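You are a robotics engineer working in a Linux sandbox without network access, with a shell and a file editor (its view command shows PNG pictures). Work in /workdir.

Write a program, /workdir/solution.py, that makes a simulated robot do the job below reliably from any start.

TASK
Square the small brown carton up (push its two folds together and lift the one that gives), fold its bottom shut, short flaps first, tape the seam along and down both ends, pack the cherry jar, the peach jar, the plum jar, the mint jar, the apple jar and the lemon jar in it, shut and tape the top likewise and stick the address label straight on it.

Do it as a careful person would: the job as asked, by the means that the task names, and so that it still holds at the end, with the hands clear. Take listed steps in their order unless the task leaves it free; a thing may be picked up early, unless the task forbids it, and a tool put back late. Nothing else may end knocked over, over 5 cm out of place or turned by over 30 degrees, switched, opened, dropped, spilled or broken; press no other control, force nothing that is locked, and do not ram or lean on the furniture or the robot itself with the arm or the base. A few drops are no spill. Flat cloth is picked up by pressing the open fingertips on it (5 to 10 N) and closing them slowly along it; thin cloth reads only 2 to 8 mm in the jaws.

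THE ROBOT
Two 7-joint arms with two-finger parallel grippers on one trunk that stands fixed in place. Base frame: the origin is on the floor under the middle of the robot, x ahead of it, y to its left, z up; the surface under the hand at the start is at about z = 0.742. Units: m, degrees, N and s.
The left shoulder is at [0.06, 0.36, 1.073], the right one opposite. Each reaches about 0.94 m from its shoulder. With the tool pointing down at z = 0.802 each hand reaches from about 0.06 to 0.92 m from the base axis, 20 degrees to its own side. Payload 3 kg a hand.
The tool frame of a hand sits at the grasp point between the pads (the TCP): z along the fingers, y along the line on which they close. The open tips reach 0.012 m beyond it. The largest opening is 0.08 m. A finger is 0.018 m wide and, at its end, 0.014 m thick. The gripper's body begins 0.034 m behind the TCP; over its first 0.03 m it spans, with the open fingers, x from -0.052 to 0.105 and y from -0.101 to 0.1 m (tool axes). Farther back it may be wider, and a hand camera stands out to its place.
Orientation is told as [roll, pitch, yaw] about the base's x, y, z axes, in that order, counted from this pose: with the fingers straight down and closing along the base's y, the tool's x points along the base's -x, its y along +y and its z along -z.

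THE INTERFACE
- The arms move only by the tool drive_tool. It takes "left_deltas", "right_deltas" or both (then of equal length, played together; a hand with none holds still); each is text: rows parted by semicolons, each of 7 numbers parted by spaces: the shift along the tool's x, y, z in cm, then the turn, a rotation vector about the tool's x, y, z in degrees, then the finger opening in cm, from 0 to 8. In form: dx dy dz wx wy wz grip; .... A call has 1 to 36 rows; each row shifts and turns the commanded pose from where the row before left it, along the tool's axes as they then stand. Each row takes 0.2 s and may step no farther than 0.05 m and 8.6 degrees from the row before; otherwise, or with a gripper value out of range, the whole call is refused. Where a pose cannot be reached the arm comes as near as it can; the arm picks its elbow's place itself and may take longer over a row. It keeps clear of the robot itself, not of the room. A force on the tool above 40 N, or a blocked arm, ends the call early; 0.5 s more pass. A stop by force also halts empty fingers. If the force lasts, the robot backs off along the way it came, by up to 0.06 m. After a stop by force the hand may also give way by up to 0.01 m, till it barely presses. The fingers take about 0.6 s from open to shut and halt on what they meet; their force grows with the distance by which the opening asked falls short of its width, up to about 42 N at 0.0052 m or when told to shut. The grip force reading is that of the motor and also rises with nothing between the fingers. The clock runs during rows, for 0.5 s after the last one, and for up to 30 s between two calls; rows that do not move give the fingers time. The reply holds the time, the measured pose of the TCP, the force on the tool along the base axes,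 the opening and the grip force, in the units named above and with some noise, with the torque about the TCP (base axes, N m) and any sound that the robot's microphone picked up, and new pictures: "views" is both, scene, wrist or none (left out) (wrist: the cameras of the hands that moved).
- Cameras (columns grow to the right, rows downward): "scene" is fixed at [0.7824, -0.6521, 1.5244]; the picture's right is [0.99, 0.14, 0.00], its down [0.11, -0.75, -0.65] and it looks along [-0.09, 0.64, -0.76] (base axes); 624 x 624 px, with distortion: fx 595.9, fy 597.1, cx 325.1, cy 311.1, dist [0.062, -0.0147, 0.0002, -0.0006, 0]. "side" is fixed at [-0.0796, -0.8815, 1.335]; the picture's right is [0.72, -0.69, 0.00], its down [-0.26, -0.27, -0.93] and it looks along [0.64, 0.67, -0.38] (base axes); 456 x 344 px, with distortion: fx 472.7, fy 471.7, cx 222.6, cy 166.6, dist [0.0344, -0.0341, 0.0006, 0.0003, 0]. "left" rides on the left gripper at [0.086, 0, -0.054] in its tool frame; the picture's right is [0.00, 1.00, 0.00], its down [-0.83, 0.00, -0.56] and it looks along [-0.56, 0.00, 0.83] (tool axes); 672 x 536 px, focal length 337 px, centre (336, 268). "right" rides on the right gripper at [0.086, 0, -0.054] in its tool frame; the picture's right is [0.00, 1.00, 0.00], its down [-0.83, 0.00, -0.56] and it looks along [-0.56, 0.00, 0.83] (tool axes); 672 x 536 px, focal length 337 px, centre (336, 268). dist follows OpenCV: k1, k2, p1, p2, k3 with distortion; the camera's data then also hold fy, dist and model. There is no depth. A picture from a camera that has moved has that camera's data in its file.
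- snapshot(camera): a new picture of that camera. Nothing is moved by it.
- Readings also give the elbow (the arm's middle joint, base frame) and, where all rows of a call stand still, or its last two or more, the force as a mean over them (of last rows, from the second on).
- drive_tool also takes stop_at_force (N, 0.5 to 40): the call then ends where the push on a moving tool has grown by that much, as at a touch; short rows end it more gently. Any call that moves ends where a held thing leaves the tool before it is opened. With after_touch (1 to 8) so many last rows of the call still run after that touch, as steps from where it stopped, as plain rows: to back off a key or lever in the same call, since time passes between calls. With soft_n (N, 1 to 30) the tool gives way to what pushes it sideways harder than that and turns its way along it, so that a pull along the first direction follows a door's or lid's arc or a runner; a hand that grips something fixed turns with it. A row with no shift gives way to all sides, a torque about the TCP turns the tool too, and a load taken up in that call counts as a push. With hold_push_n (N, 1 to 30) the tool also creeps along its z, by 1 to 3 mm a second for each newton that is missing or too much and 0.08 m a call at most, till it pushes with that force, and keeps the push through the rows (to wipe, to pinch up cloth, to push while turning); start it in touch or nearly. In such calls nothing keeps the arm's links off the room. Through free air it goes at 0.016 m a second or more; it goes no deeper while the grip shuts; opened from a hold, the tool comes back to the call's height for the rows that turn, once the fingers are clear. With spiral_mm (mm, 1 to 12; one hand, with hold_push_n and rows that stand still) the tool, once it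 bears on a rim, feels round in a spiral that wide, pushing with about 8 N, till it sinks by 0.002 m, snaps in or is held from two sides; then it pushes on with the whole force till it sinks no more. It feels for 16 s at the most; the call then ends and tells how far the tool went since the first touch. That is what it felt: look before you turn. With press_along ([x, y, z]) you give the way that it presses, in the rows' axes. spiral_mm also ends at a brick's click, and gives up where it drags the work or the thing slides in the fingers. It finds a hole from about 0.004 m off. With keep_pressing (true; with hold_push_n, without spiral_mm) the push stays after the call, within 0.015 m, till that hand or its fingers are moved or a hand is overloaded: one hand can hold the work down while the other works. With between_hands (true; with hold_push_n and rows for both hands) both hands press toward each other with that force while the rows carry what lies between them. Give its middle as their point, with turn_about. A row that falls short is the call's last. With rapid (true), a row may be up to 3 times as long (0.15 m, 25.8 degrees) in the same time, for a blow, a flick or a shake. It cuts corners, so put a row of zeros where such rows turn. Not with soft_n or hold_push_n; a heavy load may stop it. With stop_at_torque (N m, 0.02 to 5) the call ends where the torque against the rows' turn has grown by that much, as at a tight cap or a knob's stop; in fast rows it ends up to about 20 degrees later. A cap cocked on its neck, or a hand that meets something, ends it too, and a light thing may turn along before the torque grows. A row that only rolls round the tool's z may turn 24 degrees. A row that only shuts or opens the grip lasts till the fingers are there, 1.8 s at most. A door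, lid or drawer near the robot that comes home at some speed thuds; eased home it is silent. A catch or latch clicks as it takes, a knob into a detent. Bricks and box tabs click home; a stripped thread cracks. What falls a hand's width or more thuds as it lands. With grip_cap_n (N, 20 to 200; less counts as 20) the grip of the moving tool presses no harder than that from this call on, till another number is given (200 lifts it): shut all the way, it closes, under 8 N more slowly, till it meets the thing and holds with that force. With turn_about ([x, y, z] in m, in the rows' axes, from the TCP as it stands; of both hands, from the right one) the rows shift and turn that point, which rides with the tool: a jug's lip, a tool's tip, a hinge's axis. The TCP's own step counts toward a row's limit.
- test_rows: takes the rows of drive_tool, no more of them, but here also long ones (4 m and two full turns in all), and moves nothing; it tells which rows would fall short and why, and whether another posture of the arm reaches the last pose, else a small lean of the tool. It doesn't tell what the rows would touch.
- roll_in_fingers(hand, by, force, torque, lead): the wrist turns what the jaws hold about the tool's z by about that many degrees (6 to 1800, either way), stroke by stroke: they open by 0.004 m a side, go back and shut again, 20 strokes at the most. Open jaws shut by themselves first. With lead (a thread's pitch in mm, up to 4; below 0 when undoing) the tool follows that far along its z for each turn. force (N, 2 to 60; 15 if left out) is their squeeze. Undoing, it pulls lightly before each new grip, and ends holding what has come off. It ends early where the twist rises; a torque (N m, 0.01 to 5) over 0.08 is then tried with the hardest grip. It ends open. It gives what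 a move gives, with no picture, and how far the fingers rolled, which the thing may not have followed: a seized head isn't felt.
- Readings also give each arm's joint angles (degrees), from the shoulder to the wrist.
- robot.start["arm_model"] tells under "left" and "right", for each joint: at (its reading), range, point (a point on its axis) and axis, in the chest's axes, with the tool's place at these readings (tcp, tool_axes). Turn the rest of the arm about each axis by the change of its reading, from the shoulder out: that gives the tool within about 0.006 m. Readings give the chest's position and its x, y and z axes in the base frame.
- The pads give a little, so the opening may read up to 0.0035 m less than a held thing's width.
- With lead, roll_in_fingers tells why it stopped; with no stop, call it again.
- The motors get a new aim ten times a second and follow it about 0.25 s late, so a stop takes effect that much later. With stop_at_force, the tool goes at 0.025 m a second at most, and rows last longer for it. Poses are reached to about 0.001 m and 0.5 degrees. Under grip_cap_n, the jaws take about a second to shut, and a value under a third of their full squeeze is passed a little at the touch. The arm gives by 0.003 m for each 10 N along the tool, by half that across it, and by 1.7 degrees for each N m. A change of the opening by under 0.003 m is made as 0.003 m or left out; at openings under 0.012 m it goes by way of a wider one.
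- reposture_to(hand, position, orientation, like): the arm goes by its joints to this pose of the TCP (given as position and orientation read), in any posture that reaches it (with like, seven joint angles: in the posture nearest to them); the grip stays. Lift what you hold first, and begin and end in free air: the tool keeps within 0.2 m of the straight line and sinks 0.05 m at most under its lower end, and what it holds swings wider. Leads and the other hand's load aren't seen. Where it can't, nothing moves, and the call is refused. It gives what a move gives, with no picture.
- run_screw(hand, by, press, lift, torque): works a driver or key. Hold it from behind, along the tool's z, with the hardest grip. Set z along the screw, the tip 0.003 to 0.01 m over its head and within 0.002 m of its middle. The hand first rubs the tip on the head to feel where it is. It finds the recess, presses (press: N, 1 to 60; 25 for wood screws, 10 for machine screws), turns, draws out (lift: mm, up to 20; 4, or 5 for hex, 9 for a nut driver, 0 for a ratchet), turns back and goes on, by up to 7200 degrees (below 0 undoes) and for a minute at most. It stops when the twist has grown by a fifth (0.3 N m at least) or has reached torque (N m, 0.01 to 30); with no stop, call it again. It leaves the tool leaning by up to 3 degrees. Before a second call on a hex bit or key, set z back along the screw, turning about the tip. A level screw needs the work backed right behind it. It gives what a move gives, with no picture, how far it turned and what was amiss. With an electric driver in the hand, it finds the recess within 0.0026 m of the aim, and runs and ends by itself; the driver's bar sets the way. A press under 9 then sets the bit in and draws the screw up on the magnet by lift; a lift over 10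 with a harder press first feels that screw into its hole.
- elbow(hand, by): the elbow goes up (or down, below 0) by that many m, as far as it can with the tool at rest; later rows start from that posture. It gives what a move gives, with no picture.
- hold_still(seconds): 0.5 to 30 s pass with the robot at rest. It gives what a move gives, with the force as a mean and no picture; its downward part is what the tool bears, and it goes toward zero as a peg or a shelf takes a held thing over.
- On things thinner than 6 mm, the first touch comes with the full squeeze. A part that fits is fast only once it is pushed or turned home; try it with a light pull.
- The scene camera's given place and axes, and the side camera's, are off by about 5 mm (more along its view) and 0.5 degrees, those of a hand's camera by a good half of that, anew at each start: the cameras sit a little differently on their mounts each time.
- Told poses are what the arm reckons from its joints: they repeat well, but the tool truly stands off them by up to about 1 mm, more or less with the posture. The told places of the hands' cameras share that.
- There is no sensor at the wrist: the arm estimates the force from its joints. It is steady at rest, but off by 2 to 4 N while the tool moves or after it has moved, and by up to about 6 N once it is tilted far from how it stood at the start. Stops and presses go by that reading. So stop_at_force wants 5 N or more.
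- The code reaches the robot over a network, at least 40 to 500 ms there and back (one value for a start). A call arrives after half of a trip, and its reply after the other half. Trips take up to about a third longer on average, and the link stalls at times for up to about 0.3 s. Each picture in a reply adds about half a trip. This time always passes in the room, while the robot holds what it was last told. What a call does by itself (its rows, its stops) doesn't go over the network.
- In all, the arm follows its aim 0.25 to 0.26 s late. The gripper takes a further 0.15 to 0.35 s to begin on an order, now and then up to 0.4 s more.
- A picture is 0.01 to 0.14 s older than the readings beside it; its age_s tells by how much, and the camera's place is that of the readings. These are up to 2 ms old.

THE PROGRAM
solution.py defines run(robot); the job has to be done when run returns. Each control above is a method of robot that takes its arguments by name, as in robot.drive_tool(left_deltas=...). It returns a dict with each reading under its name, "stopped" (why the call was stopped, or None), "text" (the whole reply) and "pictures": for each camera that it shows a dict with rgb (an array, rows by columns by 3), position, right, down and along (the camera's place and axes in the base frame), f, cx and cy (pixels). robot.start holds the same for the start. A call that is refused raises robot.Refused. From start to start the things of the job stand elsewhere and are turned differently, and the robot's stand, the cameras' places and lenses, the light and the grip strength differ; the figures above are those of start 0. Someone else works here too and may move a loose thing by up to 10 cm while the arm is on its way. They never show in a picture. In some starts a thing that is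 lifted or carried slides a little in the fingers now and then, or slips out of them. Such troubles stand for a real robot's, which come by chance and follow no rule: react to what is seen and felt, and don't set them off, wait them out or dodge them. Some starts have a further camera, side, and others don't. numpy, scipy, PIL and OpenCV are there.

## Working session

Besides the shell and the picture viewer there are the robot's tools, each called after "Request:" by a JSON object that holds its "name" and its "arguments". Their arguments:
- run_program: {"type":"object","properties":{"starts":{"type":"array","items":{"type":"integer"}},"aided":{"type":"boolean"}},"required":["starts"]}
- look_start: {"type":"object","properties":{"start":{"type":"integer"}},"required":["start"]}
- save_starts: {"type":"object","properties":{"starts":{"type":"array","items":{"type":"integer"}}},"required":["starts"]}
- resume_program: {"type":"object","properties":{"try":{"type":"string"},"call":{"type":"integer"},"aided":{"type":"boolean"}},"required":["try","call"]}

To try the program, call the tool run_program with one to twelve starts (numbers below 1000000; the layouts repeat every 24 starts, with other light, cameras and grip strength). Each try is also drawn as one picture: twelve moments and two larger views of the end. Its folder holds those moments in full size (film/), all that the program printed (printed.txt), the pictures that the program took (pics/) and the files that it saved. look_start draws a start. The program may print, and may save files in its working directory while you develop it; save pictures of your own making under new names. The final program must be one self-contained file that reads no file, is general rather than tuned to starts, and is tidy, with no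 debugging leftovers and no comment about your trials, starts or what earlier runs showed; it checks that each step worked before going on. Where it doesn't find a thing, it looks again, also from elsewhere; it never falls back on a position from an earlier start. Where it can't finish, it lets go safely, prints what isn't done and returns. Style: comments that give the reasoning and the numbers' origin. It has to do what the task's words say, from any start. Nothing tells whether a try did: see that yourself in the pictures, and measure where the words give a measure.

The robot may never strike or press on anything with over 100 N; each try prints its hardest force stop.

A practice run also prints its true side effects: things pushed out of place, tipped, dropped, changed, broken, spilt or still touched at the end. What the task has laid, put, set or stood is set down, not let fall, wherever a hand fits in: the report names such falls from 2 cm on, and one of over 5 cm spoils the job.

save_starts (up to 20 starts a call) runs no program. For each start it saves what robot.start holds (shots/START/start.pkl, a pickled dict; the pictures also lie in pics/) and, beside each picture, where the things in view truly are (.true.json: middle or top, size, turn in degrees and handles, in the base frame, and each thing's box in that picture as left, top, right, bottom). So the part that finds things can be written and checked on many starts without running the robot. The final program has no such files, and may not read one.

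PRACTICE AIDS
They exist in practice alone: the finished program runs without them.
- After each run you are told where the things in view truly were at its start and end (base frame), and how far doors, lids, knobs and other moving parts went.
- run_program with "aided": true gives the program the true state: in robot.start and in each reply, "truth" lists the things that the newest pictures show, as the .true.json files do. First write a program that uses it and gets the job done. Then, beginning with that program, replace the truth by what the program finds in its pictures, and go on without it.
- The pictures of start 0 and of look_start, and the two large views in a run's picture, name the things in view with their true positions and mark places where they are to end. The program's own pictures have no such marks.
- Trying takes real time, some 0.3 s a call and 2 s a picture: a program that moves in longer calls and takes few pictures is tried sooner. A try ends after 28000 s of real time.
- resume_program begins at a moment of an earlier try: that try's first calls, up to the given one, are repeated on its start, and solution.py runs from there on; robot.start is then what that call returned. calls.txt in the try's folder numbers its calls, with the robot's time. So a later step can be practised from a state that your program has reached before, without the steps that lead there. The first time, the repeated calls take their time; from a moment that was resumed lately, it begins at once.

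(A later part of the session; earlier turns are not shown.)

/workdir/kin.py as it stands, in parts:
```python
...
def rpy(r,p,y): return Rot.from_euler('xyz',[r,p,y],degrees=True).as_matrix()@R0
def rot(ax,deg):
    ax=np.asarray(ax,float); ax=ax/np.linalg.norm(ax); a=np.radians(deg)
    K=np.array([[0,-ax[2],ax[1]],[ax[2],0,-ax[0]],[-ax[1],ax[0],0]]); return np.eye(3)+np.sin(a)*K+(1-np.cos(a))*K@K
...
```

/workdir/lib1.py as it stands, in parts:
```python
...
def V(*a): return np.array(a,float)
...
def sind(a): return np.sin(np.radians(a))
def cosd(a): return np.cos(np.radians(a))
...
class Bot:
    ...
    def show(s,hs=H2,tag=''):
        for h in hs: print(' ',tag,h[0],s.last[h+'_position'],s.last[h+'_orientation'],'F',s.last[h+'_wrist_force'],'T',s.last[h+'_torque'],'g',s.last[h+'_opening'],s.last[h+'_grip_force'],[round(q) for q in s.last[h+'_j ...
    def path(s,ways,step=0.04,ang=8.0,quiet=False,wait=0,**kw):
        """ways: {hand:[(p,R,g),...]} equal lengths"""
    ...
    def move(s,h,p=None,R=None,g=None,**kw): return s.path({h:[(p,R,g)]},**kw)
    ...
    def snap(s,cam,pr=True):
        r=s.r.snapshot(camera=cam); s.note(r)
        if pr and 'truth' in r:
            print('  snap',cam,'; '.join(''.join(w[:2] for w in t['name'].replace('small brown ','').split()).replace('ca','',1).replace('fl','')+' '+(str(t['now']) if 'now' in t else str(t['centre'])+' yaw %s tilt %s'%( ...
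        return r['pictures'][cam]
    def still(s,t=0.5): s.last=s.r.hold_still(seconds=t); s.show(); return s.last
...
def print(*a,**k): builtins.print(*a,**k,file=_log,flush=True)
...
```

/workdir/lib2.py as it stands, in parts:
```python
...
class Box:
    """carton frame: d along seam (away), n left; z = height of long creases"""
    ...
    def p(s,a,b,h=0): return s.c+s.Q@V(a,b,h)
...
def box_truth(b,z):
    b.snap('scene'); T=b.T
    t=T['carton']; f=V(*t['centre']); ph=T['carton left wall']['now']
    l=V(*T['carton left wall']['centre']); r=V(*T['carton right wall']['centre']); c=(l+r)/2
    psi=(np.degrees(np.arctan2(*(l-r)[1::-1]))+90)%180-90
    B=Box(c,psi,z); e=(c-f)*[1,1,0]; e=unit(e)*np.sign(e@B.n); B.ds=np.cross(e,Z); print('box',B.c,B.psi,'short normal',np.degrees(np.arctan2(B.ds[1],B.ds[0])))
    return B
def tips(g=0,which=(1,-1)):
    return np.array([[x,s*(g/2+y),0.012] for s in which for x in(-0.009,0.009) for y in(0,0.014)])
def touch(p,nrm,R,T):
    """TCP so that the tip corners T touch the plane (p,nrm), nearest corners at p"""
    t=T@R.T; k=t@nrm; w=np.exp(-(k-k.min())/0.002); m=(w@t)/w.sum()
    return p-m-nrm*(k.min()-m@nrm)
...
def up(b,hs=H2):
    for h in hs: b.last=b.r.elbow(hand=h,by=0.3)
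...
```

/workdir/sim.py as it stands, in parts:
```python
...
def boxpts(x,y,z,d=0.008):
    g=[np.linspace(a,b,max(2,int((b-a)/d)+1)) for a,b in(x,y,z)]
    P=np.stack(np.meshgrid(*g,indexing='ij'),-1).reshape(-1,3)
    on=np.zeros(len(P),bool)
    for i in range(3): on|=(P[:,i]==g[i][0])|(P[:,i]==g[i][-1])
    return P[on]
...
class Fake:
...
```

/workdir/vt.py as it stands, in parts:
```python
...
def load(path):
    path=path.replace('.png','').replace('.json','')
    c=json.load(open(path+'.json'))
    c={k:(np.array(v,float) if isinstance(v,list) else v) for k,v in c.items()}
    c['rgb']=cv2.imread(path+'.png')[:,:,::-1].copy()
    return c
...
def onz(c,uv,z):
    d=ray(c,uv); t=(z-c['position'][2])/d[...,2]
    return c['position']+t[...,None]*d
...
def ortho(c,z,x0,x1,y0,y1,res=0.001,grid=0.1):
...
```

```bash
cd /workdir; cat sim.py; cat vt.py; cat mont.py; cat lg; cat rp; ls runs 2>/dev/null | tail -5; ls -d */ 
```

```text
"""offline kinematic stand-in for the robot: postures, reach, arm-arm and arm-wall clearance"""
import numpy as np, kin
from kin import Rot,Arm,rot
from scipy.spatial import cKDTree
R0=np.diag([-1.,1,-1])
def boxpts(x,y,z,d=0.008):
    g=[np.linspace(a,b,max(2,int((b-a)/d)+1)) for a,b in(x,y,z)]
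    P=np.stack(np.meshgrid(*g,indexing='ij'),-1).reshape(-1,3)
    on=np.zeros(len(P),bool)
    for i in range(3): on|=(P[:,i]==g[i][0])|(P[:,i]==g[i][-1])
    return P[on]
def _body():
    B=boxpts((-.031,.031),(-.1,.1),(-.1,-.034)); B[:,0]*=np.interp(abs(B[:,1]),[0.03,0.1],[1,0.65])
    a=np.linspace(0,6.28,24); W=np.array([[.045*np.cos(t),.045*np.sin(t),z] for t in a for z in np.arange(-.26,-.1,.012)])
    return np.vstack([B,boxpts((-.052,-.028),(-.016,.016),(-.077,-.04)),boxpts((.079,.105),(-.013,.013),(-.075,-.049)),boxpts((.03,.08),(-.01,.01),(-.085,-.07)),W])
BODY=_body()
def fingers(g):
    F=boxpts((-.009,.009),(0,1),(-.034,.012),0.006); F=F[(F[:,1]==0)|(F[:,1]==1)]; F[:,1]=g/2+F[:,1]*np.interp(F[:,2],[-.02,.008],[.026,.014])
    return np.vstack([F,F*[1,-1,1]])
def links(A,q):
    p,R,P,_=A.fk(q,True); S=[]
    for a,b,r in((1,2,.06),(2,3,.06),(3,4,.055),(4,6,.055)):
        for t in np.linspace(0,1,7): S.append([*(P[a]+(P[b]-P[a])*t),r])
    return np.array(S),p,R,P
class Fake:
    def __init__(s,start=kin.S,wall=0.53,q=None):
        s.A={h:Arm(h,start) for h in('left','right')}; s.q={h:np.array(q[h] if q else start[h+'_joint angles'],float) for h in s.A}
        s.g={h:0.08 for h in s.A}; s.cmd={h:s.A[h].fk(s.q[h]) for h in s.A}; s.wall=wall; s.start=s.reply(); s.extra=None; s.env=None; s.n=0; s.verbose=True
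    def reply(s):
        r={'stopped':None,'text':'','clock':0,'pictures':{}}
        for h in s.A:
            p,R=s.cmd[h]; r[h+'_position']=list(np.round(p,4)); r[h+'_orientation']=list(Rot.from_matrix(R@R0.T).as_euler('xyz',degrees=True))
            r[h+'_wrist_force']=r[h+'_torque']=[0,0,0]; r[h+'_opening']=s.g[h]; r[h+'_grip_force']=0; r[h+'_joint angles']=list(s.q[h]); r[h+'_elbow']=list(s.A[h].fk(s.q[h],True)[2][3])
        return r
    def measure(s,m):
        L={h:links(s.A[h],s.q[h]) for h in s.A}; H={h:np.vstack([BODY,fingers(s.g[h])])@L[h][2].T+L[h][1] for h in s.A}
        if s.extra is not None: H['left']=np.vstack([H['left'],s.extra@L['left'][2].T+L['left'][1]])
        l,r=L['left'][0],L['right'][0]
        d=min((np.linalg.norm(l[:,None,:3]-r[None,:,:3],axis=2)-l[:,3:]-r[:,3]).min(),(cKDTree(H['left']).query(r[:,:3])[0]-r[:,3]).min(),(cKDTree(H['right']).query(l[:,:3])[0]-l[:,3]).min(),cKDTree(H['left']).query(H['right'][::2])[0].min())
        v={'arms':d,'wall':s.wall-max((l[7:,1]+l[7:,3]).max(),H['left'][:,1].max())}
        for h in s.A:
            v[h[0]+'lim']=np.minimum(s.q[h]-s.A[h].lim[:,0],s.A[h].lim[:,1]-s.q[h]).min()/1000; v[h[0]+'q4']=s.q[h][3]/1000; v[h[0]+'q6']=s.q[h][5]/1000
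            v[h[0]+'z']=min(H[h][:len(BODY),2].min(),(L[h][0][:,2]-L[h][0][:,3]).min())-0.742
            if s.env: v[h[0]+'env']=s.env(H[h][:len(BODY)])
        for k in v: m[k]=min(m.get(k,9),v[k])
    def say(s,m,tag):
        s.n+=1
        if s.verbose: print('%3d'%s.n,tag,' '.join('%s %d'%(k,v*1000) for k,v in m.items() if k in('arms','wall') or (k[0] in tag and v<{'lim':.012,'q4':.055,'q6':.012,'z':.08,'env':.02}[k[1:]])),*[h[0]+str(np.round(s.q[h]).astype(int).tolist()).replace(' ','') for h in s.A if h[0] in tag])
    def drive_tool(s,left_deltas=None,right_deltas=None,**k):
        rows={h:[[float(v) for v in r.split()] for r in d.split(';')] for h,d in(('left',left_deltas),('right',right_deltas)) if d}; m={}; bad=''
        for i in range(len(next(iter(rows.values())))):
            for h in rows:
                r=rows[h][i]; p,R=s.cmd[h]
                for t in(.5,1):
                    c=(p+R@np.array(r[:3])/100*t,R@Rot.from_rotvec(np.array(r[3:6])*t,degrees=True).as_matrix())
                    s.q[h],ok=s.A[h].ik(*c,s.q[h])
                s.cmd[h]=c; s.g[h]=r[6]/100
                if not ok and h not in bad: bad+=' FAIL %s ROW %d'%(h,i)
            s.measure(m)
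        s.say(m,''.join(h[0] for h in rows)+bad.upper()); return s.reply()
    def elbow(s,hand,by):
        A=s.A[hand]; q=s.q[hand]; z0=A.fk(q,True)[2][3][2]; m={}
        for _ in range(150):
            p,R,P,Ax=A.fk(q,True); n=np.linalg.svd(np.vstack([np.cross(Ax,p-P).T,Ax.T]))[2][-1]
            c=[A.ik(*s.cmd[hand],q+sg*2*n)[0] for sg in(1,-1)]; zs=[A.fk(x,True)[2][3][2]*np.sign(by) for x in c]; i=int(np.argmax(zs))
            if zs[i]<=P[3][2]*np.sign(by)+1e-5 or abs(P[3][2]-z0)>=abs(by): break
            q=c[i]
        s.q[hand]=q; s.measure(m); s.say(m,hand[0]+' ELBOW'); return s.reply()
    def reposture_to(s,hand,position,orientation,like):
        c=(np.array(position),kin.rpy(*orientation)); q,ok=s.A[hand].ik(*c,np.array(like,float),pull=np.array(like,float)); q0=s.q[hand]; m={}
        for t in np.linspace(0,1,10): s.q[hand]=q0+(q-q0)*t; s.measure(m)
        s.cmd[hand]=c; s.say(m,hand[0]+' REPOST'+('' if ok else ' FAIL')); return s.reply()
    def hold_still(s,seconds): return s.reply()
    def snapshot(s,camera): return {'pictures':{camera:None}}
import numpy as np, cv2, json, pickle, glob
def load(path):
    path=path.replace('.png','').replace('.json','')
    c=json.load(open(path+'.json'))
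    c={k:(np.array(v,float) if isinstance(v,list) else v) for k,v in c.items()}
    c['rgb']=cv2.imread(path+'.png')[:,:,::-1].copy()
    return c
def proj(c,P):
    P=np.asarray(P,float); d=P-c['position']
    z=d@c['along']; x=d@c['right']/z; y=d@c['down']/z
    if 'dist' in c:
        k1,k2,p1,p2,k3=c['dist']; r2=x*x+y*y; s=1+k1*r2+k2*r2*r2+k3*r2**3
        x,y=x*s+2*p1*x*y+p2*(r2+2*x*x), y*s+p1*(r2+2*y*y)+2*p2*x*y
    uv=np.stack([c['cx']+c['f']*x,c['cy']+c.get('fy',c['f'])*y],-1)
    uv[z<0.01]=-1e4
    return uv
def ray(c,uv):
    uv=np.asarray(uv,float)
    x=(uv[...,0]-c['cx'])/c['f']; y=(uv[...,1]-c['cy'])/c.get('fy',c['f'])
    if 'dist' in c:
        k1,k2,p1,p2,k3=c['dist']; x0,y0=x,y
        for _ in range(6):
            r2=x*x+y*y; s=1+k1*r2+k2*r2*r2+k3*r2**3
            x=(x0-2*p1*x*y-p2*(r2+2*x*x))/s; y=(y0-p1*(r2+2*y*y)-2*p2*x*y)/s
    return x[...,None]*c['right']+y[...,None]*c['down']+c['along']
def onz(c,uv,z):
    d=ray(c,uv); t=(z-c['position'][2])/d[...,2]
    return c['position']+t[...,None]*d
def tri(obs):
    A=np.zeros((3,3));b=np.zeros(3)
    for c,uv in obs:
        d=ray(c,uv);d/=np.linalg.norm(d);M=np.eye(3)-np.outer(d,d);A+=M;b+=M@c['position']
    return np.linalg.solve(A,b)
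def ortho(c,z,x0,x1,y0,y1,res=0.001,grid=0.1):
    xs=np.arange(x1,x0,-res); ys=np.arange(y1,y0,-res)
    P=np.stack([*np.meshgrid(xs,ys,indexing='ij'),np.full((len(xs),len(ys)),z)],-1)
    uv=proj(c,P).astype(np.float32)
    m=cv2.remap(c['rgb'][:,:,::-1].copy(),uv[...,0],uv[...,1],cv2.INTER_LINEAR)
    if grid:
        for x in np.arange(np.ceil(x0/grid)*grid,x1,grid):
            r=int(round((x1-x)/res)); m[r:r+1,::3]=(255,255,0); cv2.putText(m,'%.2f'%x,(0,r),0,0.4,(0,255,255),1)
        for y in np.arange(np.ceil(y0/grid)*grid,y1,grid):
            r=int(round((y1-y)/res)); m[::3,r:r+1]=(255,255,0); cv2.putText(m,'%.2f'%y,(r,12),0,0.4,(0,255,255),1)
    return m
import sys,cv2,numpy as np,os
def mont(files,out,cols=3,scale=1.0,rot=False):
    ims=[]
    for f in files:
        m=cv2.imread(f) if isinstance(f,str) else f
        if rot: m=cv2.rotate(m,cv2.ROTATE_180)
        if scale!=1: m=cv2.resize(m,None,fx=scale,fy=scale,interpolation=cv2.INTER_AREA if scale<1 else cv2.INTER_CUBIC)
        m=m.copy()
        if isinstance(f,str): cv2.putText(m,os.path.basename(f)[:-4],(4,16),0,0.55,(0,255,255),2)
        ims.append(m)
    H=max(m.shape[0] for m in ims);W=max(m.shape[1] for m in ims)
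    ims=[cv2.copyMakeBorder(m,0,H-m.shape[0],0,W-m.shape[1],0) for m in ims]
    while len(ims)%cols: ims.append(np.zeros_like(ims[0]))
    cv2.imwrite(out,np.vstack([np.hstack(ims[i:i+cols]) for i in range(0,len(ims),cols)]))
if __name__=='__main__':
    import argparse
    a=argparse.ArgumentParser();a.add_argument('files',nargs='+');a.add_argument('-o',default='/workdir/v/m.png');a.add_argument('-c',type=int,default=3);a.add_argument('-s',type=float,default=1);a.add_argument('-r',action='store_true')
    a=a.parse_args();mont(a.files,a.o,a.c,a.s,a.r)
#!/bin/bash
# show log of newest run
d=$(ls -d /workdir/runs/* | tail -1); echo $d; cut -c1-${W:-190} $d/log.txt | ${@:-cat}
#!/bin/bash
# last calls of the newest run
d=$(ls -d /workdir/runs/* | tail -1); tail -${1:-1} $d/calls.txt | cut -c1-26 | tr '\n' ';'
027_start0
028_start0
029_start0
030_start0
031_start0
__pycache__/
pics/
runs/
shots/
start0/
v/
```

```bash
cd /workdir; ls runs/031_start0 runs/031_start0/pics; tail -3 runs/031_start0/calls.txt | cut -c1-200; cat runs/031_start0/printed.txt | tail -20 | cut -c1-250
```

```text
runs/031_start0:
calls.txt
film
film.png
log.txt
pics
printed.txt
solution.py

runs/031_start0/pics:
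165_scene.json
165_scene.png
166_scene.json
166_scene.png
173_scene.json
173_scene.png
176_scene.json
176_scene.png
179_scene.json
179_scene.png
181_scene.json
181_scene.png
183_scene.json
183_scene.png
187_left.json
187_left.png
189_left.json
189_left.png
190_right.json
190_right.png
146 302.5 s drive_tool
147 302.6 s snapshot
148 302.8 s snapshot
```

View /workdir/runs/031_start0/pics/189_left.png

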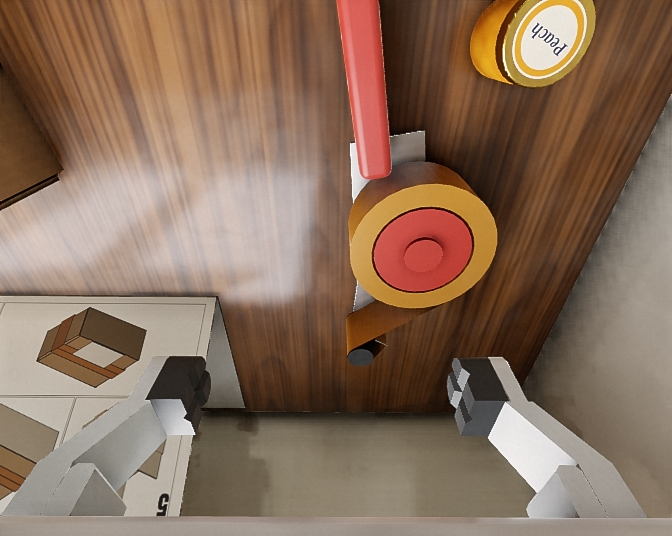

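View /workdir/start0/pics/000_scene.png

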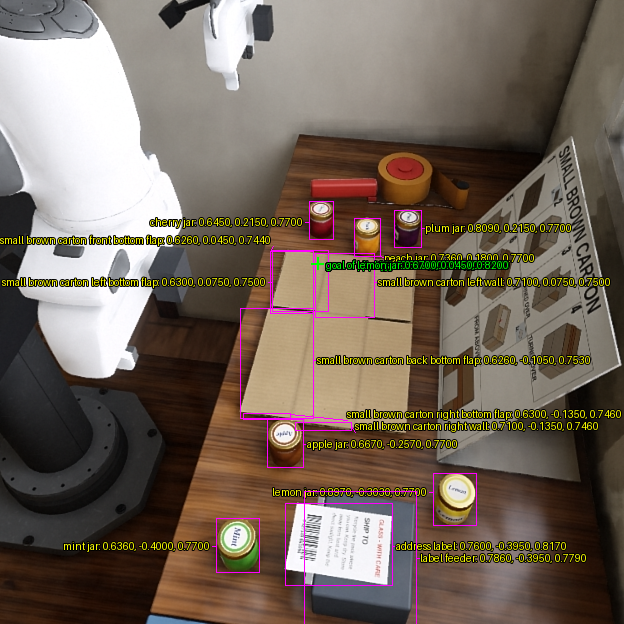

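```bash
cd /workdir; cat > /tmp/a.py <<'E'
import sys; sys.path.insert(0,'/workdir')
from vt import *
c=load('runs/031_start0/pics/189_left')
for n,uv,z in[('knob',(423,255),.803),('hub',(422,249),.797),('roller',(361,354),.797),('hfront',(375,172),.7885),('hback',(358,0),.7885)]: print(n,onz(c,uv,z).round(4))
c=load('runs/031_start0/pics/187_left')
m=ortho(c,0.7885,0.56,0.96,0.2,0.48,0.0006,0.05)
c=load('runs/031_start0/pics/189_left')
m2=ortho(c,0.797,0.56,0.96,0.2,0.48,0.0006,0.05)
cv2.imwrite('v/m.png',np.hstack([m,m2]))
E
python3 /tmp/a.py; tail -8 runs/031_start0/log.txt | cut -c1-220; cat /tmp/t.py | head -50
```

```text
knob [0.7888 0.3588 0.803 ]
hub [0.7876 0.3591 0.797 ]
roller [0.8971 0.3203 0.797 ]
hfront [0.735  0.3232 0.7885]
hback [0.6481 0.3091 0.7885]
  snap scene  [0.67, -0.086, 0.863] yaw 8.0 tilt 90; babo 90.3; ribo 90.0; frbo 90.3; lebo 90.0; bawa 90.1; riwa 89.9; lewa 89.9
   l [0.6125, 0.143, 1.0036] [0.4, -40.1, -82.9] F [0.5, 1.1, 1.3] T [0.06, 0.14, 0.09] g 0.0797 0.1 [-2, 9, 16, 124, 53, 45, -106]  
   r [0.6833, -0.0021, 0.9254] [-0.1, -33.5, 130.0] F [-4.9, -0.9, 15.7] T [-0.03, 0.27, -0.08] g 0.0797 0.7 [-1, 52, 35, 73, 5, 71, -108]  
   l [0.66, 0.2997, 0.9995] [-0.1, -0.3, 0.2] F [-0.5, 0.2, -0.8] T [0.0, 0.16, 0.09] g 0.0797 0.1 [6, 14, -1, 112, 0, 54, 6]  
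  snap left  [0.67, -0.086, 0.863] yaw 8.0 tilt 90; babo 90.3; ribo 90.0; frbo 90.3; lebo 90.0; bawa 90.1; riwa 89.9; lewa 89.9; rito 0.0
   l [0.7502, 0.2992, 0.9492] [-0.2, -0.1, 0.0] F [0.4, -0.3, -1.0] T [0.12, 0.12, 0.04] g 0.0797 0.0 [6, 32, -1, 91, 1, 57, 5]  
  snap left  [0.67, -0.086, 0.863] yaw 8.0 tilt 90; babo 90.3; ribo 90.0; frbo 90.3; lebo 90.0; bawa 90.1; riwa 89.9; lewa 89.9; rito 0.0
  snap right  [0.67, -0.086, 0.863] yaw 8.0 tilt 90; babo 90.3; ribo 90.0; frbo 90.3; lebo 90.0; bawa 90.1; riwa 89.9; lewa 89.9
import sys; sys.path.insert(0,'/workdir')
import sim
from lib2 import *
f=sim.Fake(q={'left':[-12,54,62,67,-33,70,-135],'right':[5,2,31,125,-7,31,36]}); b=Bot(f); B=Box((0.657,-.0075),7,0.9085); B.ds=B.d
up(b);close_longs(b,B)
```

View /workdir/v/m.png

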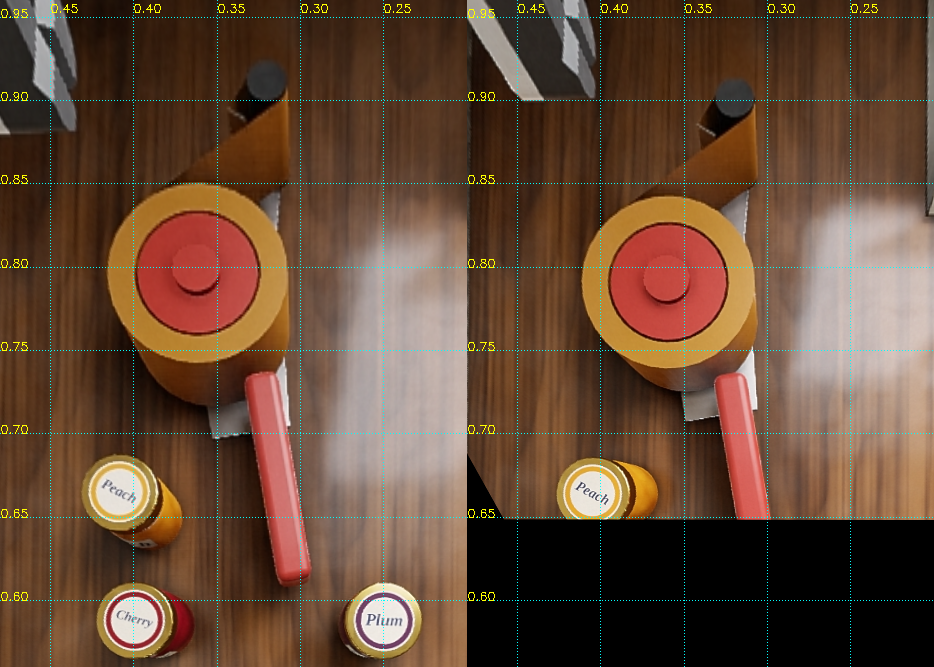

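```bash
cd /workdir; cat >> lib2.py <<'E'

GU=0.045
ROLLER=V(-(0.232-GU),-0.035,0); RR=0.0115
def gun_R(B,th):
    u=B.d*cosd(th)-Z*sind(th); v=-Z*cosd(th)-B.d*sind(th)
    return np.column_stack([-u,v,-B.n])
def gun_at(B,a,h,th,y=0):
    R=gun_R(B,th); return (B.p(a,y,h)-R@ROLLER,R,0)
def take_gun(b,c,yaw):
    Q=rot(Z,yaw); R=rpy(0,0,yaw); p=V(c[0],c[1],0.771)+Q@V(GU,0,0)
    b.path({'left':[(p+Z*0.09,R,5.5)]},quiet=True); b.move('left',p,R,step=0.02,wait=1)
    b.move('left',g=0,grip_cap_n=200,wait=2); b.still()
    b.move('left',p+Z*0.02,step=0.01,wait=3);b.move('left',p+Z*0.15,step=0.03,wait=3); return p,R
E
cat > /tmp/t.py <<'E'
import sys; sys.path.insert(0,'/workdir')
import sim
from lib2 import *
f=sim.Fake(q={'left':[6,32,-1,91,1,57,5],'right':[-1,52,35,73,5,71,-108]}); b=Bot(f); B=Box((0.6595,-.0095),7.8,0.9085); B.ds=B.d
take_gun(b,(0.673,0.3135),8.6)
f.extra=np.vstack([sim.boxpts((-.2,.105),(-.012,.012),(-.02,.028)),sim.boxpts((-.137,-.035),(-.028,.074),(-.03,.028)),sim.boxpts((-.2,-.13),(-.047,0),(-.027,.028))])
b.move('left',[0.55,0.28,1.05])
b.path({'left':[gun_at(B,-0.15,0.06,45,0.1)]})
for th in (45,):
  b.path({'left':[gun_at(B,-0.135,-0.05,th)]})
  b.path({'left':[gun_at(B,-0.12,0.0,th)]})
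b.path({'left':[gun_at(B,-0.11,0.013,75)]})
b.path({'left':[gun_at(B,-0.07,0.013,85)]})
R=B.R(90,30); hp=touch(B.p(0,-0.072,0.0015),Z,R,tips(0.08))
b.move('right',b.cmd['right'][0]+V(0,-.03,.03)); b.move('right',hp,R)
for a in(-.03,0.02,0.06,0.107): b.path({'left':[gun_at(B,a,0.013,90)]})
b.path({'left':[gun_at(B,.12,0,120)]})
b.path({'left':[gun_at(B,.12,-.05,128)]})
b.path({'left':[gun_at(B,.12,-.05,140)]})
b.path({'left':[gun_at(B,.12,-.05,150)]})
E
python3 /tmp/t.py
```

```text
  1 l arms 145 wall 107 l[6,34,-3,102,2,44,11]
  2 l arms 164 wall 107 lz 63 l[6,44,-2,100,3,36,10]
  3 l arms 185 wall 107 lz 63 l[6,44,-2,100,3,36,10]
  4 l arms 177 wall 107 lz 73 l[6,42,-2,101,3,37,10]
  5 l arms 163 wall 107 l[6,29,-3,101,2,50,11]
  6 l arms 162 wall 102 l[10,-7,-1,130,0,57,18]
  7 l arms 130 wall 25 llim 6 l[35,-28,-6,168,119,65,-12]
  8 l arms 100 wall 49 llim 9 l[40,6,-1,153,134,75,-30]
  9 l arms 74 wall 104 l[40,-1,-2,152,132,69,-23]
 10 l arms 56 wall 99 l[37,-3,-6,141,120,65,20]
 11 l arms 21 wall 111 l[34,4,-8,130,115,67,36]
 12 r arms 28 wall 123 r[-5,48,36,76,6,73,-109]
 13 r arms 29 wall 123 r[-10,34,34,104,17,43,-92]
 14 l arms 18 wall 132 l[32,11,-10,121,112,70,44]
 15 l arms 17 wall 150 l[30,18,-11,112,110,72,48]
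 16 l arms 17 wall 169 l[28,24,-12,104,109,73,51]
 17 l arms 17 wall 175 l[26,31,-13,94,108,75,55]
 18 l arms 17 wall 187 l[19,54,-13,59,107,76,97]
 19 l arms 37 wall 187 lq4 43 l[17,68,-12,44,108,75,107]
 20 l FAIL LEFT ROW 0 arms 38 wall 134 llim 3 lq4 31 l[5,72,20,38,81,64,116]
 21 l FAIL LEFT ROW 0 arms 49 wall 119 llim 3 lq4 39 l[2,69,20,43,87,62,116]
```

```bash
cd /workdir; cat > solution.py <<'E'
import sys; sys.path.insert(0,'/workdir')
from lib2 import *
def run(robot):
    b=Bot(robot)
    B=box_truth(b,0.9085); B=Box((0.6595,-.0095),7.8,0.9085)
    take_gun(b,(0.673,0.3135),8.6); b.still(); b.snap('left'); b.snap('scene')
    b.move('left',[0.6,0.25,1.08]); up(b,['left'])
    b.path({'left':[gun_at(B,-0.15,0.06,60,0.1)]}); b.still()
    b.path({'left':[gun_at(B,-0.14,0.03,60),gun_at(B,-0.135,-0.055,60)]}); b.still(); b.snap('scene'); b.snap('side'); b.snap('left')
    for a in(-.124,-.121,-.118,-.115):
        b.path({'left':[gun_at(B,a,-0.055,60)]},wait=3); print(b.last['text'][-300:])
    b.snap('scene'); b.snap('side'); print(list(b.T))
E
```

```text
(no output)
```

Request:
{"name": "resume_program", "arguments": {"try": "031_start0", "call": 148, "aided": true}}

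```text
start 0: the program ran to its end; ended at 332 s after 25 calls; force stops 0; side effects: gift carton back bottom is still touched; gift carton front bottom is still touched; gift gun is still touched; picture: runs/032_start0/film.png
truly, at the start (base frame, m): small brown carton middle [0.71, 0.045, 0.744], turned -90.0 degrees; cherry jar middle [0.645, 0.215, 0.77], turned -105.0 degrees; small brown carton inside top [0.67, 0.045, 0.82], turned -90.0 degrees; peach jar middle [0.736, 0.18, 0.77], turned -87.0 degrees; plum jar middle [0.809, 0.215, 0.77], turned -91.0 degrees; mint jar middle [0.636, -0.4, 0.77], turned -87.0 degrees; apple jar middle [0.667, -0.257, 0.77], turned -166.0 degrees; lemon jar middle [0.897, -0.303, 0.77], turned -11.0 degrees; address label middle [0.76, -0.395, 0.817], turned -90.0 degrees; small brown carton left bottom flap middle [0.63, 0.075, 0.75], turned to 0.0 degrees (shut 90.0, open 0.0); small brown carton front bottom flap middle [0.626, 0.045, 0.744], turned to 0.0 degrees (shut 90.0, open 0.0); small brown carton right bottom flap middle [0.63, -0.135, 0.746], turned to -0.0 degrees (shut 90.0, open 0.0); small brown carton back bottom flap middle [0.626, -0.105, 0.753], turned to 0.0 degrees (shut 90.0, open 0.0); small brown carton left wall middle [0.71, 0.075, 0.75], turned to 2.0 degrees (shut 90.0, open 0.0); label feeder middle [0.786, -0.395, 0.779], turned -90.0 degrees; small brown carton right wall middle [0.71, -0.135, 0.746], turned to 2.0 degrees (shut 90.0, open 0.0)
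truly, at the end (base frame, m): small brown carton middle [0.67, -0.086, 0.863], turned 8.0 degrees; cherry jar middle [0.584, 0.4, 0.77], turned -105.0 degrees; small brown carton inside top [0.66, -0.01, 0.903], turned 8.0 degrees; peach jar middle [0.661, 0.41, 0.77], turned -117.0 degrees; mint jar middle [0.681, -0.55, 0.77], turned -87.0 degrees; apple jar middle [0.6, -0.55, 0.77], turned -166.0 degrees; lemon jar middle [0.897, -0.303, 0.77], turned -11.0 degrees; address label middle [0.76, -0.395, 0.817], turned -90.0 degrees; small brown carton back bottom flap middle [0.654, 0.029, 0.909], turned to 90.3 degrees (shut 90.0, open 0.0); small brown carton right bottom flap middle [0.728, 0.0, 0.905], turned to 90.0 degrees (shut 90.0, open 0.0); small brown carton front bottom flap middle [0.665, -0.048, 0.909], turned to 90.3 degrees (shut 90.0, open 0.0); red tape gun middle [0.428, -0.04, 0.948], turned 8.0 degrees; small brown carton left bottom flap middle [0.592, -0.019, 0.905], turned to 90.0 degrees (shut 90.0, open 0.0); small brown carton back wall middle [0.649, 0.066, 0.863], turned to 90.1 degrees (shut 90.0, open 0.0); small brown carton right wall middle [0.765, 0.005, 0.863], turned to 89.9 degrees (shut 90.0, open 0.0); small brown carton left wall middle [0.554, -0.024, 0.863], turned to 89.9 degrees (shut 90.0, open 0.0)
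truly, parts that move: small brown carton left bottom flap turns from 90 (shut) to 0 (open) degrees: 0 at the start, 0 to 90 on the way, 90 at the end; small brown carton front bottom flap turns from 90 (shut) to 0 (open) degrees: 0 at the start, -86.9 to 90.3 on the way, 90.3 at the end; small brown carton right bottom flap turns from 90 (shut) to 0 (open) degrees: -0 at the start, -0 to 90 on the way, 90 at the end; small brown carton back bottom flap turns from 90 (shut) to 0 (open) degrees: 0 at the start, -82.8 to 90.3 on the way, 90.3 at the end; small brown carton left wall turns from 90 (shut) to 0 (open) degrees: 2 at the start, 2 to 90.4 on the way, 89.9 at the end; small brown carton right wall turns from 90 (shut) to 0 (open) degrees: 2 at the start, 2 to 90.4 on the way, 89.9 at the end; small brown carton back wall turns from 90 (shut) to 0 (open) degrees: 89.6 at the start, 89.6 to 90.1 on the way, 90.1 at the end; small brown carton front top flap turns from 90 (shut) to 0 (open) degrees: 0.2 at the start, 0.2 to 0.2 on the way, 0.2 at the end
```

```bash
cd /workdir; W=220 ./lg grep -v snap; ls runs/032_start0/pics/*.png; python3 mont.py $(ls runs/032_start0/pics/*.png | tail -7) -c 3 -s 0.75
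```

```text
/workdir/runs/032_start0
box [ 0.6595 -0.0095  0.9085] 7.825745166408893 short normal 7.815293546766924
   l [0.7175, 0.3212, 0.7712] [0.2, -0.2, 8.7] F [0.0, 1.3, -0.5] T [-0.14, 0.06, 0.18] g 0.0549 0.1 [5, 44, -2, 100, 2, 36, 11]  
   l [0.7175, 0.3217, 0.7713] [0.0, -0.1, 8.7] F [-2.1, 1.5, 1.9] T [-0.07, 0.16, 0.17] g 0.022 42.0 [5, 44, -2, 100, 2, 36, 11]  
   l [0.7177, 0.3218, 0.7711] [0.0, -0.1, 8.7] F [2.3, 2.1, 0.2] T [-0.38, 0.3, 0.14] g 0.022 42.4 [5, 44, -2, 100, 2, 36, 11]  
   r [0.6833, -0.0024, 0.9254] [-0.1, -33.5, 130.1] F [-2.0, -0.1, 16.1] T [-0.09, 0.3, 0.06] g 0.0797 0.3 [-1, 52, 35, 73, 5, 70, -108]  
   l [0.7169, 0.3219, 0.7907] [0.0, 0.3, 8.7] F [1.0, 1.6, -6.1] T [-0.2, 0.57, 0.05] g 0.022 42.3 [5, 42, -2, 101, 2, 38, 11]  
   l [0.7171, 0.3214, 0.9209] [0.0, 0.3, 8.7] F [0.1, 0.5, -4.7] T [-0.21, 0.23, 0.11] g 0.022 41.4 [6, 29, -2, 101, 2, 50, 11]  
   l [0.7171, 0.3214, 0.9208] [0.0, 0.3, 8.7] F [0.1, 0.4, -4.8] T [-0.21, 0.23, 0.11] g 0.022 41.9 [6, 29, -2, 101, 2, 50, 11]  
   r [0.6833, -0.0023, 0.9254] [-0.1, -33.5, 130.1] F [-2.5, -0.8, 16.5] T [-0.06, 0.31, 0.01] g 0.0797 0.1 [-1, 52, 35, 73, 5, 70, -108]  
   l [0.5989, 0.2503, 1.0798] [0.0, 0.3, 8.7] F [1.1, 1.4, -5.3] T [-0.18, 0.43, 0.03] g 0.022 41.8 [11, 0, 0, 117, 0, 63, 20]  
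   l [0.3746, 0.0535, 1.1123] [-89.3, 59.8, 8.6] F [4.5, 1.7, -3.9] T [0.23, 0.1, -0.42] g 0.022 41.9 [26, -28, 0, 163, 115, 66, 10]  
   l [0.3743, 0.0534, 1.1118] [-89.2, 59.7, 8.6] F [4.0, 2.0, -3.0] T [0.29, 0.13, -0.32] g 0.022 42.5 [26, -28, 0, 163, 114, 66, 10]  
   r [0.6833, -0.0024, 0.9254] [-0.1, -33.5, 130.1] F [-2.9, -0.5, 15.9] T [-0.05, 0.29, -0.02] g 0.0797 0.6 [-1, 52, 35, 73, 5, 70, -108]  
   l [0.4031, -0.0426, 0.9963] [-89.6, 59.8, 8.2] F [2.0, 2.1, -2.3] T [0.17, 0.27, -0.05] g 0.022 41.8 [29, 3, 6, 150, 130, 71, -10]  
   l [0.4027, -0.0428, 0.9962] [-89.7, 59.8, 8.1] F [2.8, 2.7, -2.7] T [0.15, 0.27, -0.1] g 0.022 42.1 [29, 3, 6, 150, 130, 71, -10]  
   r [0.6834, -0.0025, 0.9254] [-0.1, -33.5, 130.1] F [-2.8, -0.3, 16.5] T [-0.07, 0.32, -0.02] g 0.0797 0.0 [-1, 52, 35, 73, 5, 71, -108]  
   l [0.4138, -0.0412, 0.9965] [-89.7, 59.8, 8.1] F [0.9, 2.5, -3.5] T [-0.03, 0.13, 0.05] g 0.022 42.2 [29, 4, 6, 148, 129, 72, -9]  
ight_grip_force: 0.1
right_joint angles: [-1.2, 52.0, 35.4, 72.9, 5.3, 70.6, -107.5]
right_elbow: [0.3508, -0.3189, 1.2151]
left joints allow a turn about the tool's z of: [200.0, -120.0]
chest position: [-0.0005, 0.0001, 1.0729]
chest axes: [[1.0, 0.0, 0.0004], [0.0, 1.0, 0.0], [-0.0004, 0.0, 1.0]]
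   l [0.4164, -0.0408, 0.9971] [-89.7, 59.8, 8.1] F [0.8, 1.8, -3.5] T [-0.08, 0.13, 0.01] g 0.022 41.9 [29, 4, 5, 148, 128, 72, -9]  
ight_grip_force: 0.4
right_joint angles: [-1.2, 52.0, 35.4, 72.9, 5.3, 70.6, -107.5]
right_elbow: [0.3509, -0.3191, 1.2138]
left joints allow a turn about the tool's z of: [200.0, -120.0]
chest position: [-0.0005, 0.0001, 1.0729]
chest axes: [[1.0, 0.0, 0.0004], [0.0, 1.0, 0.0], [-0.0004, 0.0, 1.0]]
   l [0.4193, -0.0412, 0.9968] [-89.7, 60.2, 8.2] F [0.1, 1.3, -3.5] T [-0.08, 0.36, -0.11] g 0.022 42.5 [28, 5, 5, 147, 128, 72, -9]  
ight_grip_force: 0.7
right_joint angles: [-1.2, 52.0, 35.4, 72.9, 5.3, 70.6, -107.5]
right_elbow: [0.3509, -0.3191, 1.2138]
left joints allow a turn about the tool's z of: [200.0, -120.0]
chest position: [-0.0005, 0.0001, 1.0729]
chest axes: [[1.0, 0.0, 0.0004], [0.0, 1.0, 0.0], [-0.0004, 0.0, 1.0]]
   l [0.4214, -0.0412, 0.9964] [-89.6, 61.0, 8.2] F [-2.7, 1.1, -3.2] T [-0.11, 0.76, -0.14] g 0.022 41.4 [28, 5, 5, 147, 128, 72, -8]  
ight_grip_force: 0.0
right_joint angles: [-1.2, 52.0, 35.4, 72.9, 5.3, 70.6, -107.5]
right_elbow: [0.3509, -0.3182, 1.2139]
left joints allow a turn about the tool's z of: [200.0, -120.0]
chest position: [-0.0006, 0.0001, 1.0729]
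chest axes: [[1.0, 0.0, 0.0005], [0.0, 1.0, 0.0], [-0.0005, 0.0, 1.0]]
['carton', 'cherry jar', 'carton inside', 'peach jar', 'plum jar', 'mint jar', 'apple jar', 'lemon jar', 'address label', 'carton back bottom flap', 'carton right bottom flap', 'carton front bottom flap', 'carton left bo
runs/032_start0/pics/193_right.png
runs/032_start0/pics/194_scene.png
runs/032_start0/pics/202_left.png
runs/032_start0/pics/203_scene.png
runs/032_start0/pics/210_scene.png
runs/032_start0/pics/211_side.png
runs/032_start0/pics/212_left.png
runs/032_start0/pics/217_scene.png
runs/032_start0/pics/218_side.png
```

View /workdir/v/m.png

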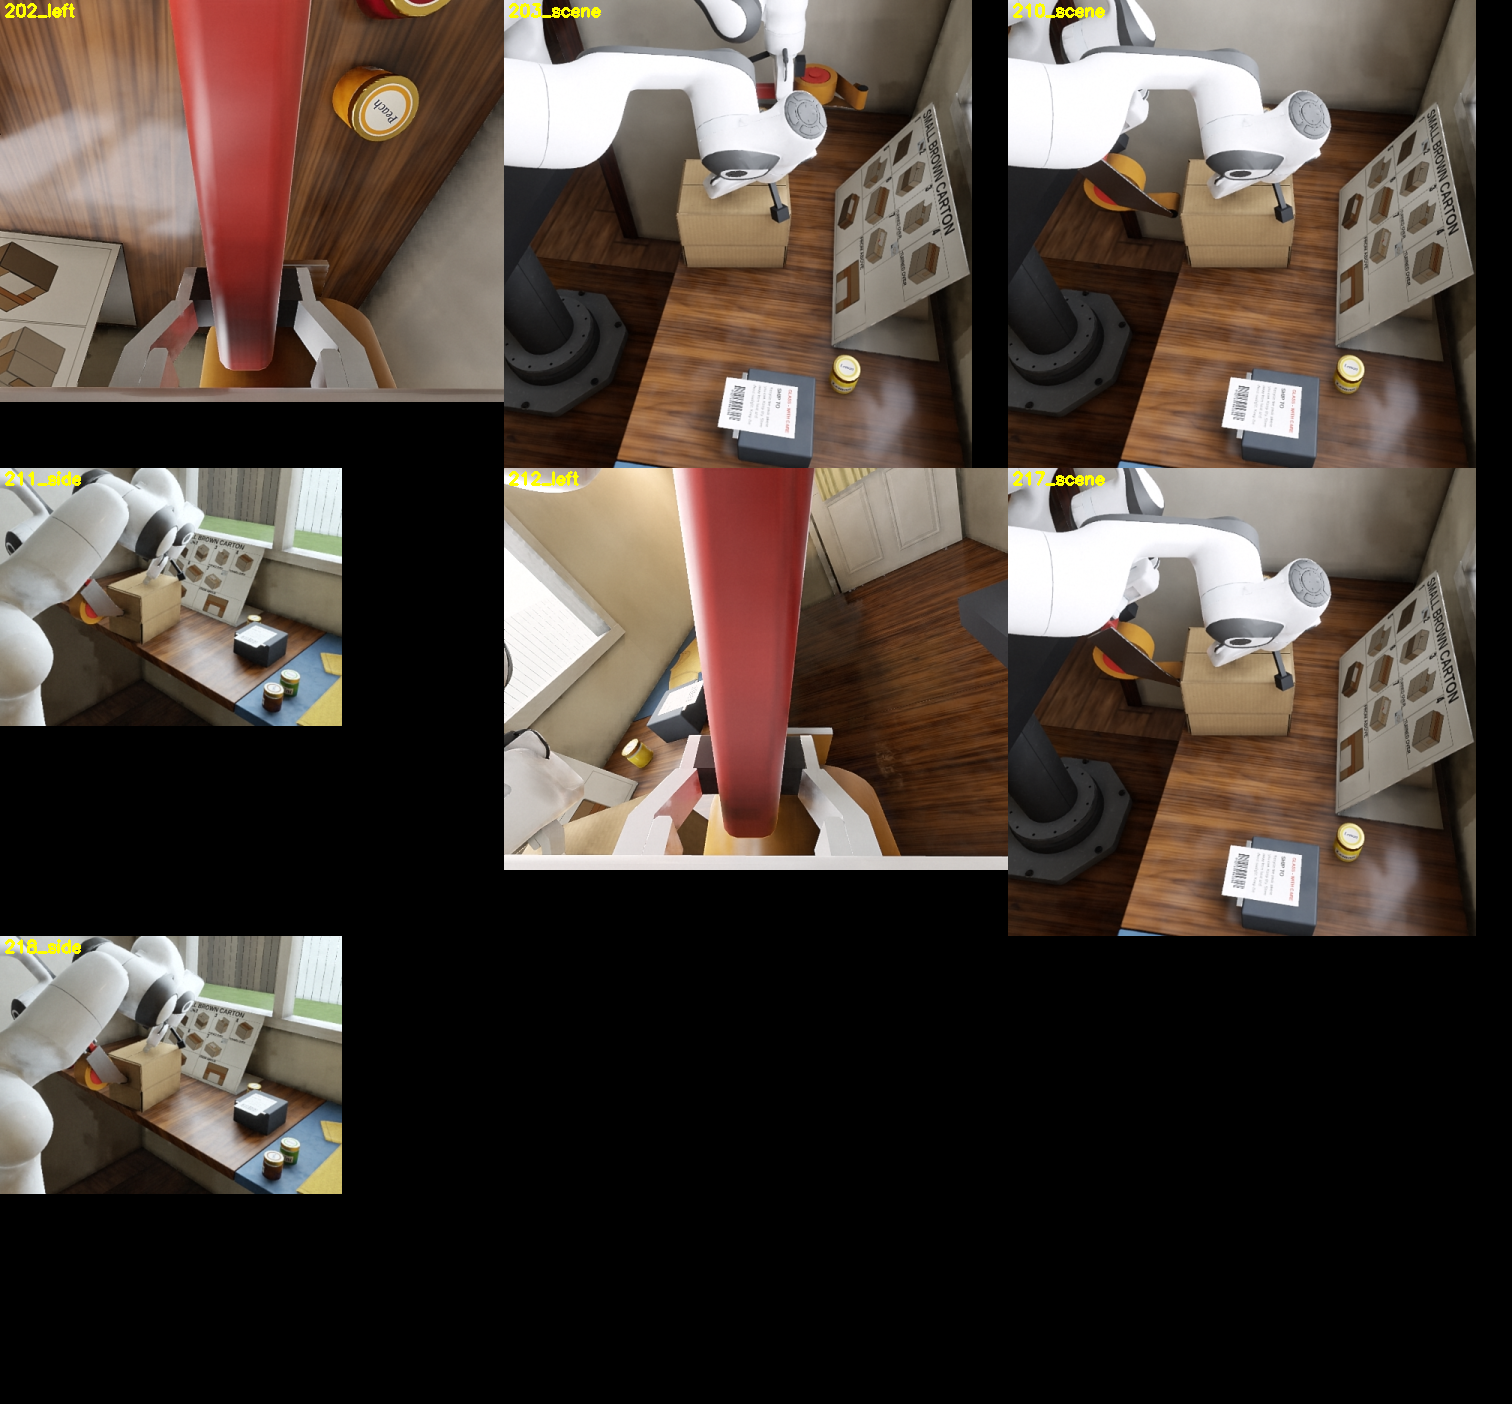

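```bash
cd /workdir; ./rp; cat > solution.py <<'E'
import sys; sys.path.insert(0,'/workdir')
from lib2 import *
def run(robot):
    b=Bot(robot)
    B=Box((0.6595,-.0095),7.8,0.9085)
    b.path({'left':[gun_at(B,-.112,-0.055,60)]},wait=3)
    for h in(-.045,-.03,-.015,-0.003):
        b.path({'left':[gun_at(B,-.112,h,60)]},step=0.005,wait=2)
    b.snap('scene'); b.snap('side')
    b.path({'left':[gun_at(B,-.111,.004,62),gun_at(B,-.108,.008,66),gun_at(B,-.104,.010,70),gun_at(B,-.098,.010,76)]},step=0.005,wait=2)
    b.path({'left':[gun_at(B,-.06,.010,90)]},step=0.005,wait=3); b.show()
    b.snap('scene'); b.snap('side'); print(b.last['text']); print(b.T.get('red tape gun')); print(list(b.T)[10:])
E
```

```text
173 332.1 s snapshot;
```

Request:
{"name": "resume_program", "arguments": {"try": "032_start0", "call": 173, "aided": true}}

```text
start 0: the program ran to its end; ended at 350 s after 11 calls; force stops 0; side effects: gift carton back bottom is still touched; gift carton front bottom is still touched; gift gun is still touched; picture: runs/033_start0/film.png
truly, at the start (base frame, m): small brown carton middle [0.71, 0.045, 0.744], turned -90.0 degrees; cherry jar middle [0.645, 0.215, 0.77], turned -105.0 degrees; small brown carton inside top [0.67, 0.045, 0.82], turned -90.0 degrees; peach jar middle [0.736, 0.18, 0.77], turned -87.0 degrees; plum jar middle [0.809, 0.215, 0.77], turned -91.0 degrees; mint jar middle [0.636, -0.4, 0.77], turned -87.0 degrees; apple jar middle [0.667, -0.257, 0.77], turned -166.0 degrees; lemon jar middle [0.897, -0.303, 0.77], turned -11.0 degrees; address label middle [0.76, -0.395, 0.817], turned -90.0 degrees; small brown carton left bottom flap middle [0.63, 0.075, 0.75], turned to 0.0 degrees (shut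 90.0, open 0.0); small brown carton front bottom flap middle [0.626, 0.045, 0.744], turned to 0.0 degrees (shut 90.0, open 0.0); small brown carton right bottom flap middle [0.63, -0.135, 0.746], turned to -0.0 degrees (shut 90.0, open 0.0); small brown carton back bottom flap middle [0.626, -0.105, 0.753], turned to 0.0 degrees (shut 90.0, open 0.0); small brown carton left wall middle [0.71, 0.075, 0.75], turned to 2.0 degrees (shut 90.0, open 0.0); label feeder middle [0.786, -0.395, 0.779], turned -90.0 degrees; small brown carton right wall middle [0.71, -0.135, 0.746], turned to 2.0 degrees (shut 90.0, open 0.0)
truly, at the end (base frame, m): small brown carton middle [0.671, -0.086, 0.863], turned 8.0 degrees; cherry jar middle [0.584, 0.4, 0.77], turned -105.0 degrees; small brown carton inside top [0.661, -0.01, 0.903], turned 8.0 degrees; peach jar middle [0.661, 0.41, 0.77], turned -117.0 degrees; plum jar middle [0.585, 0.252, 0.77], turned -91.0 degrees; mint jar middle [0.681, -0.55, 0.77], turned -87.0 degrees; apple jar middle [0.6, -0.55, 0.77], turned -166.0 degrees; lemon jar middle [0.897, -0.303, 0.77], turned -11.0 degrees; address label middle [0.76, -0.395, 0.817], turned -90.0 degrees; small brown carton back bottom flap middle [0.656, 0.028, 0.909], turned to 90.3 degrees (shut 90.0, open 0.0); small brown carton right bottom flap middle [0.729, -0.001, 0.905], turned to 90.0 degrees (shut 90.0, open 0.0); small brown carton front bottom flap middle [0.666, -0.048, 0.909], turned to 90.3 degrees (shut 90.0, open 0.0); red tape gun middle [0.549, -0.024, 1.062], turned 10.0 degrees; small brown carton left bottom flap middle [0.593, -0.02, 0.905], turned to 90.0 degrees (shut 90.0, open 0.0); small brown carton back wall middle [0.65, 0.066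, 0.863], turned to 90.1 degrees (shut 90.0, open 0.0); small brown carton right wall middle [0.767, 0.005, 0.863], turned to 89.9 degrees (shut 90.0, open 0.0)
truly, parts that move: small brown carton left bottom flap turns from 90 (shut) to 0 (open) degrees: 0 at the start, 0 to 90 on the way, 90 at the end; small brown carton front bottom flap turns from 90 (shut) to 0 (open) degrees: 0 at the start, 0 to 90.3 on the way, 90.3 at the end; small brown carton right bottom flap turns from 90 (shut) to 0 (open) degrees: -0 at the start, -0 to 90 on the way, 90 at the end; small brown carton back bottom flap turns from 90 (shut) to 0 (open) degrees: 0 at the start, 0 to 90.3 on the way, 90.3 at the end; small brown carton left wall turns from 90 (shut) to 0 (open) degrees: 2 at the start, 2 to 89.9 on the way, 89.9 at the end; small brown carton right wall turns from 90 (shut) to 0 (open) degrees: 2 at the start, 2 to 89.9 on the way, 89.9 at the end; small brown carton back wall turns from 90 (shut) to 0 (open) degrees: 90.1 at the start, 90.1 to 90.1 on the way, 90.1 at the end
```

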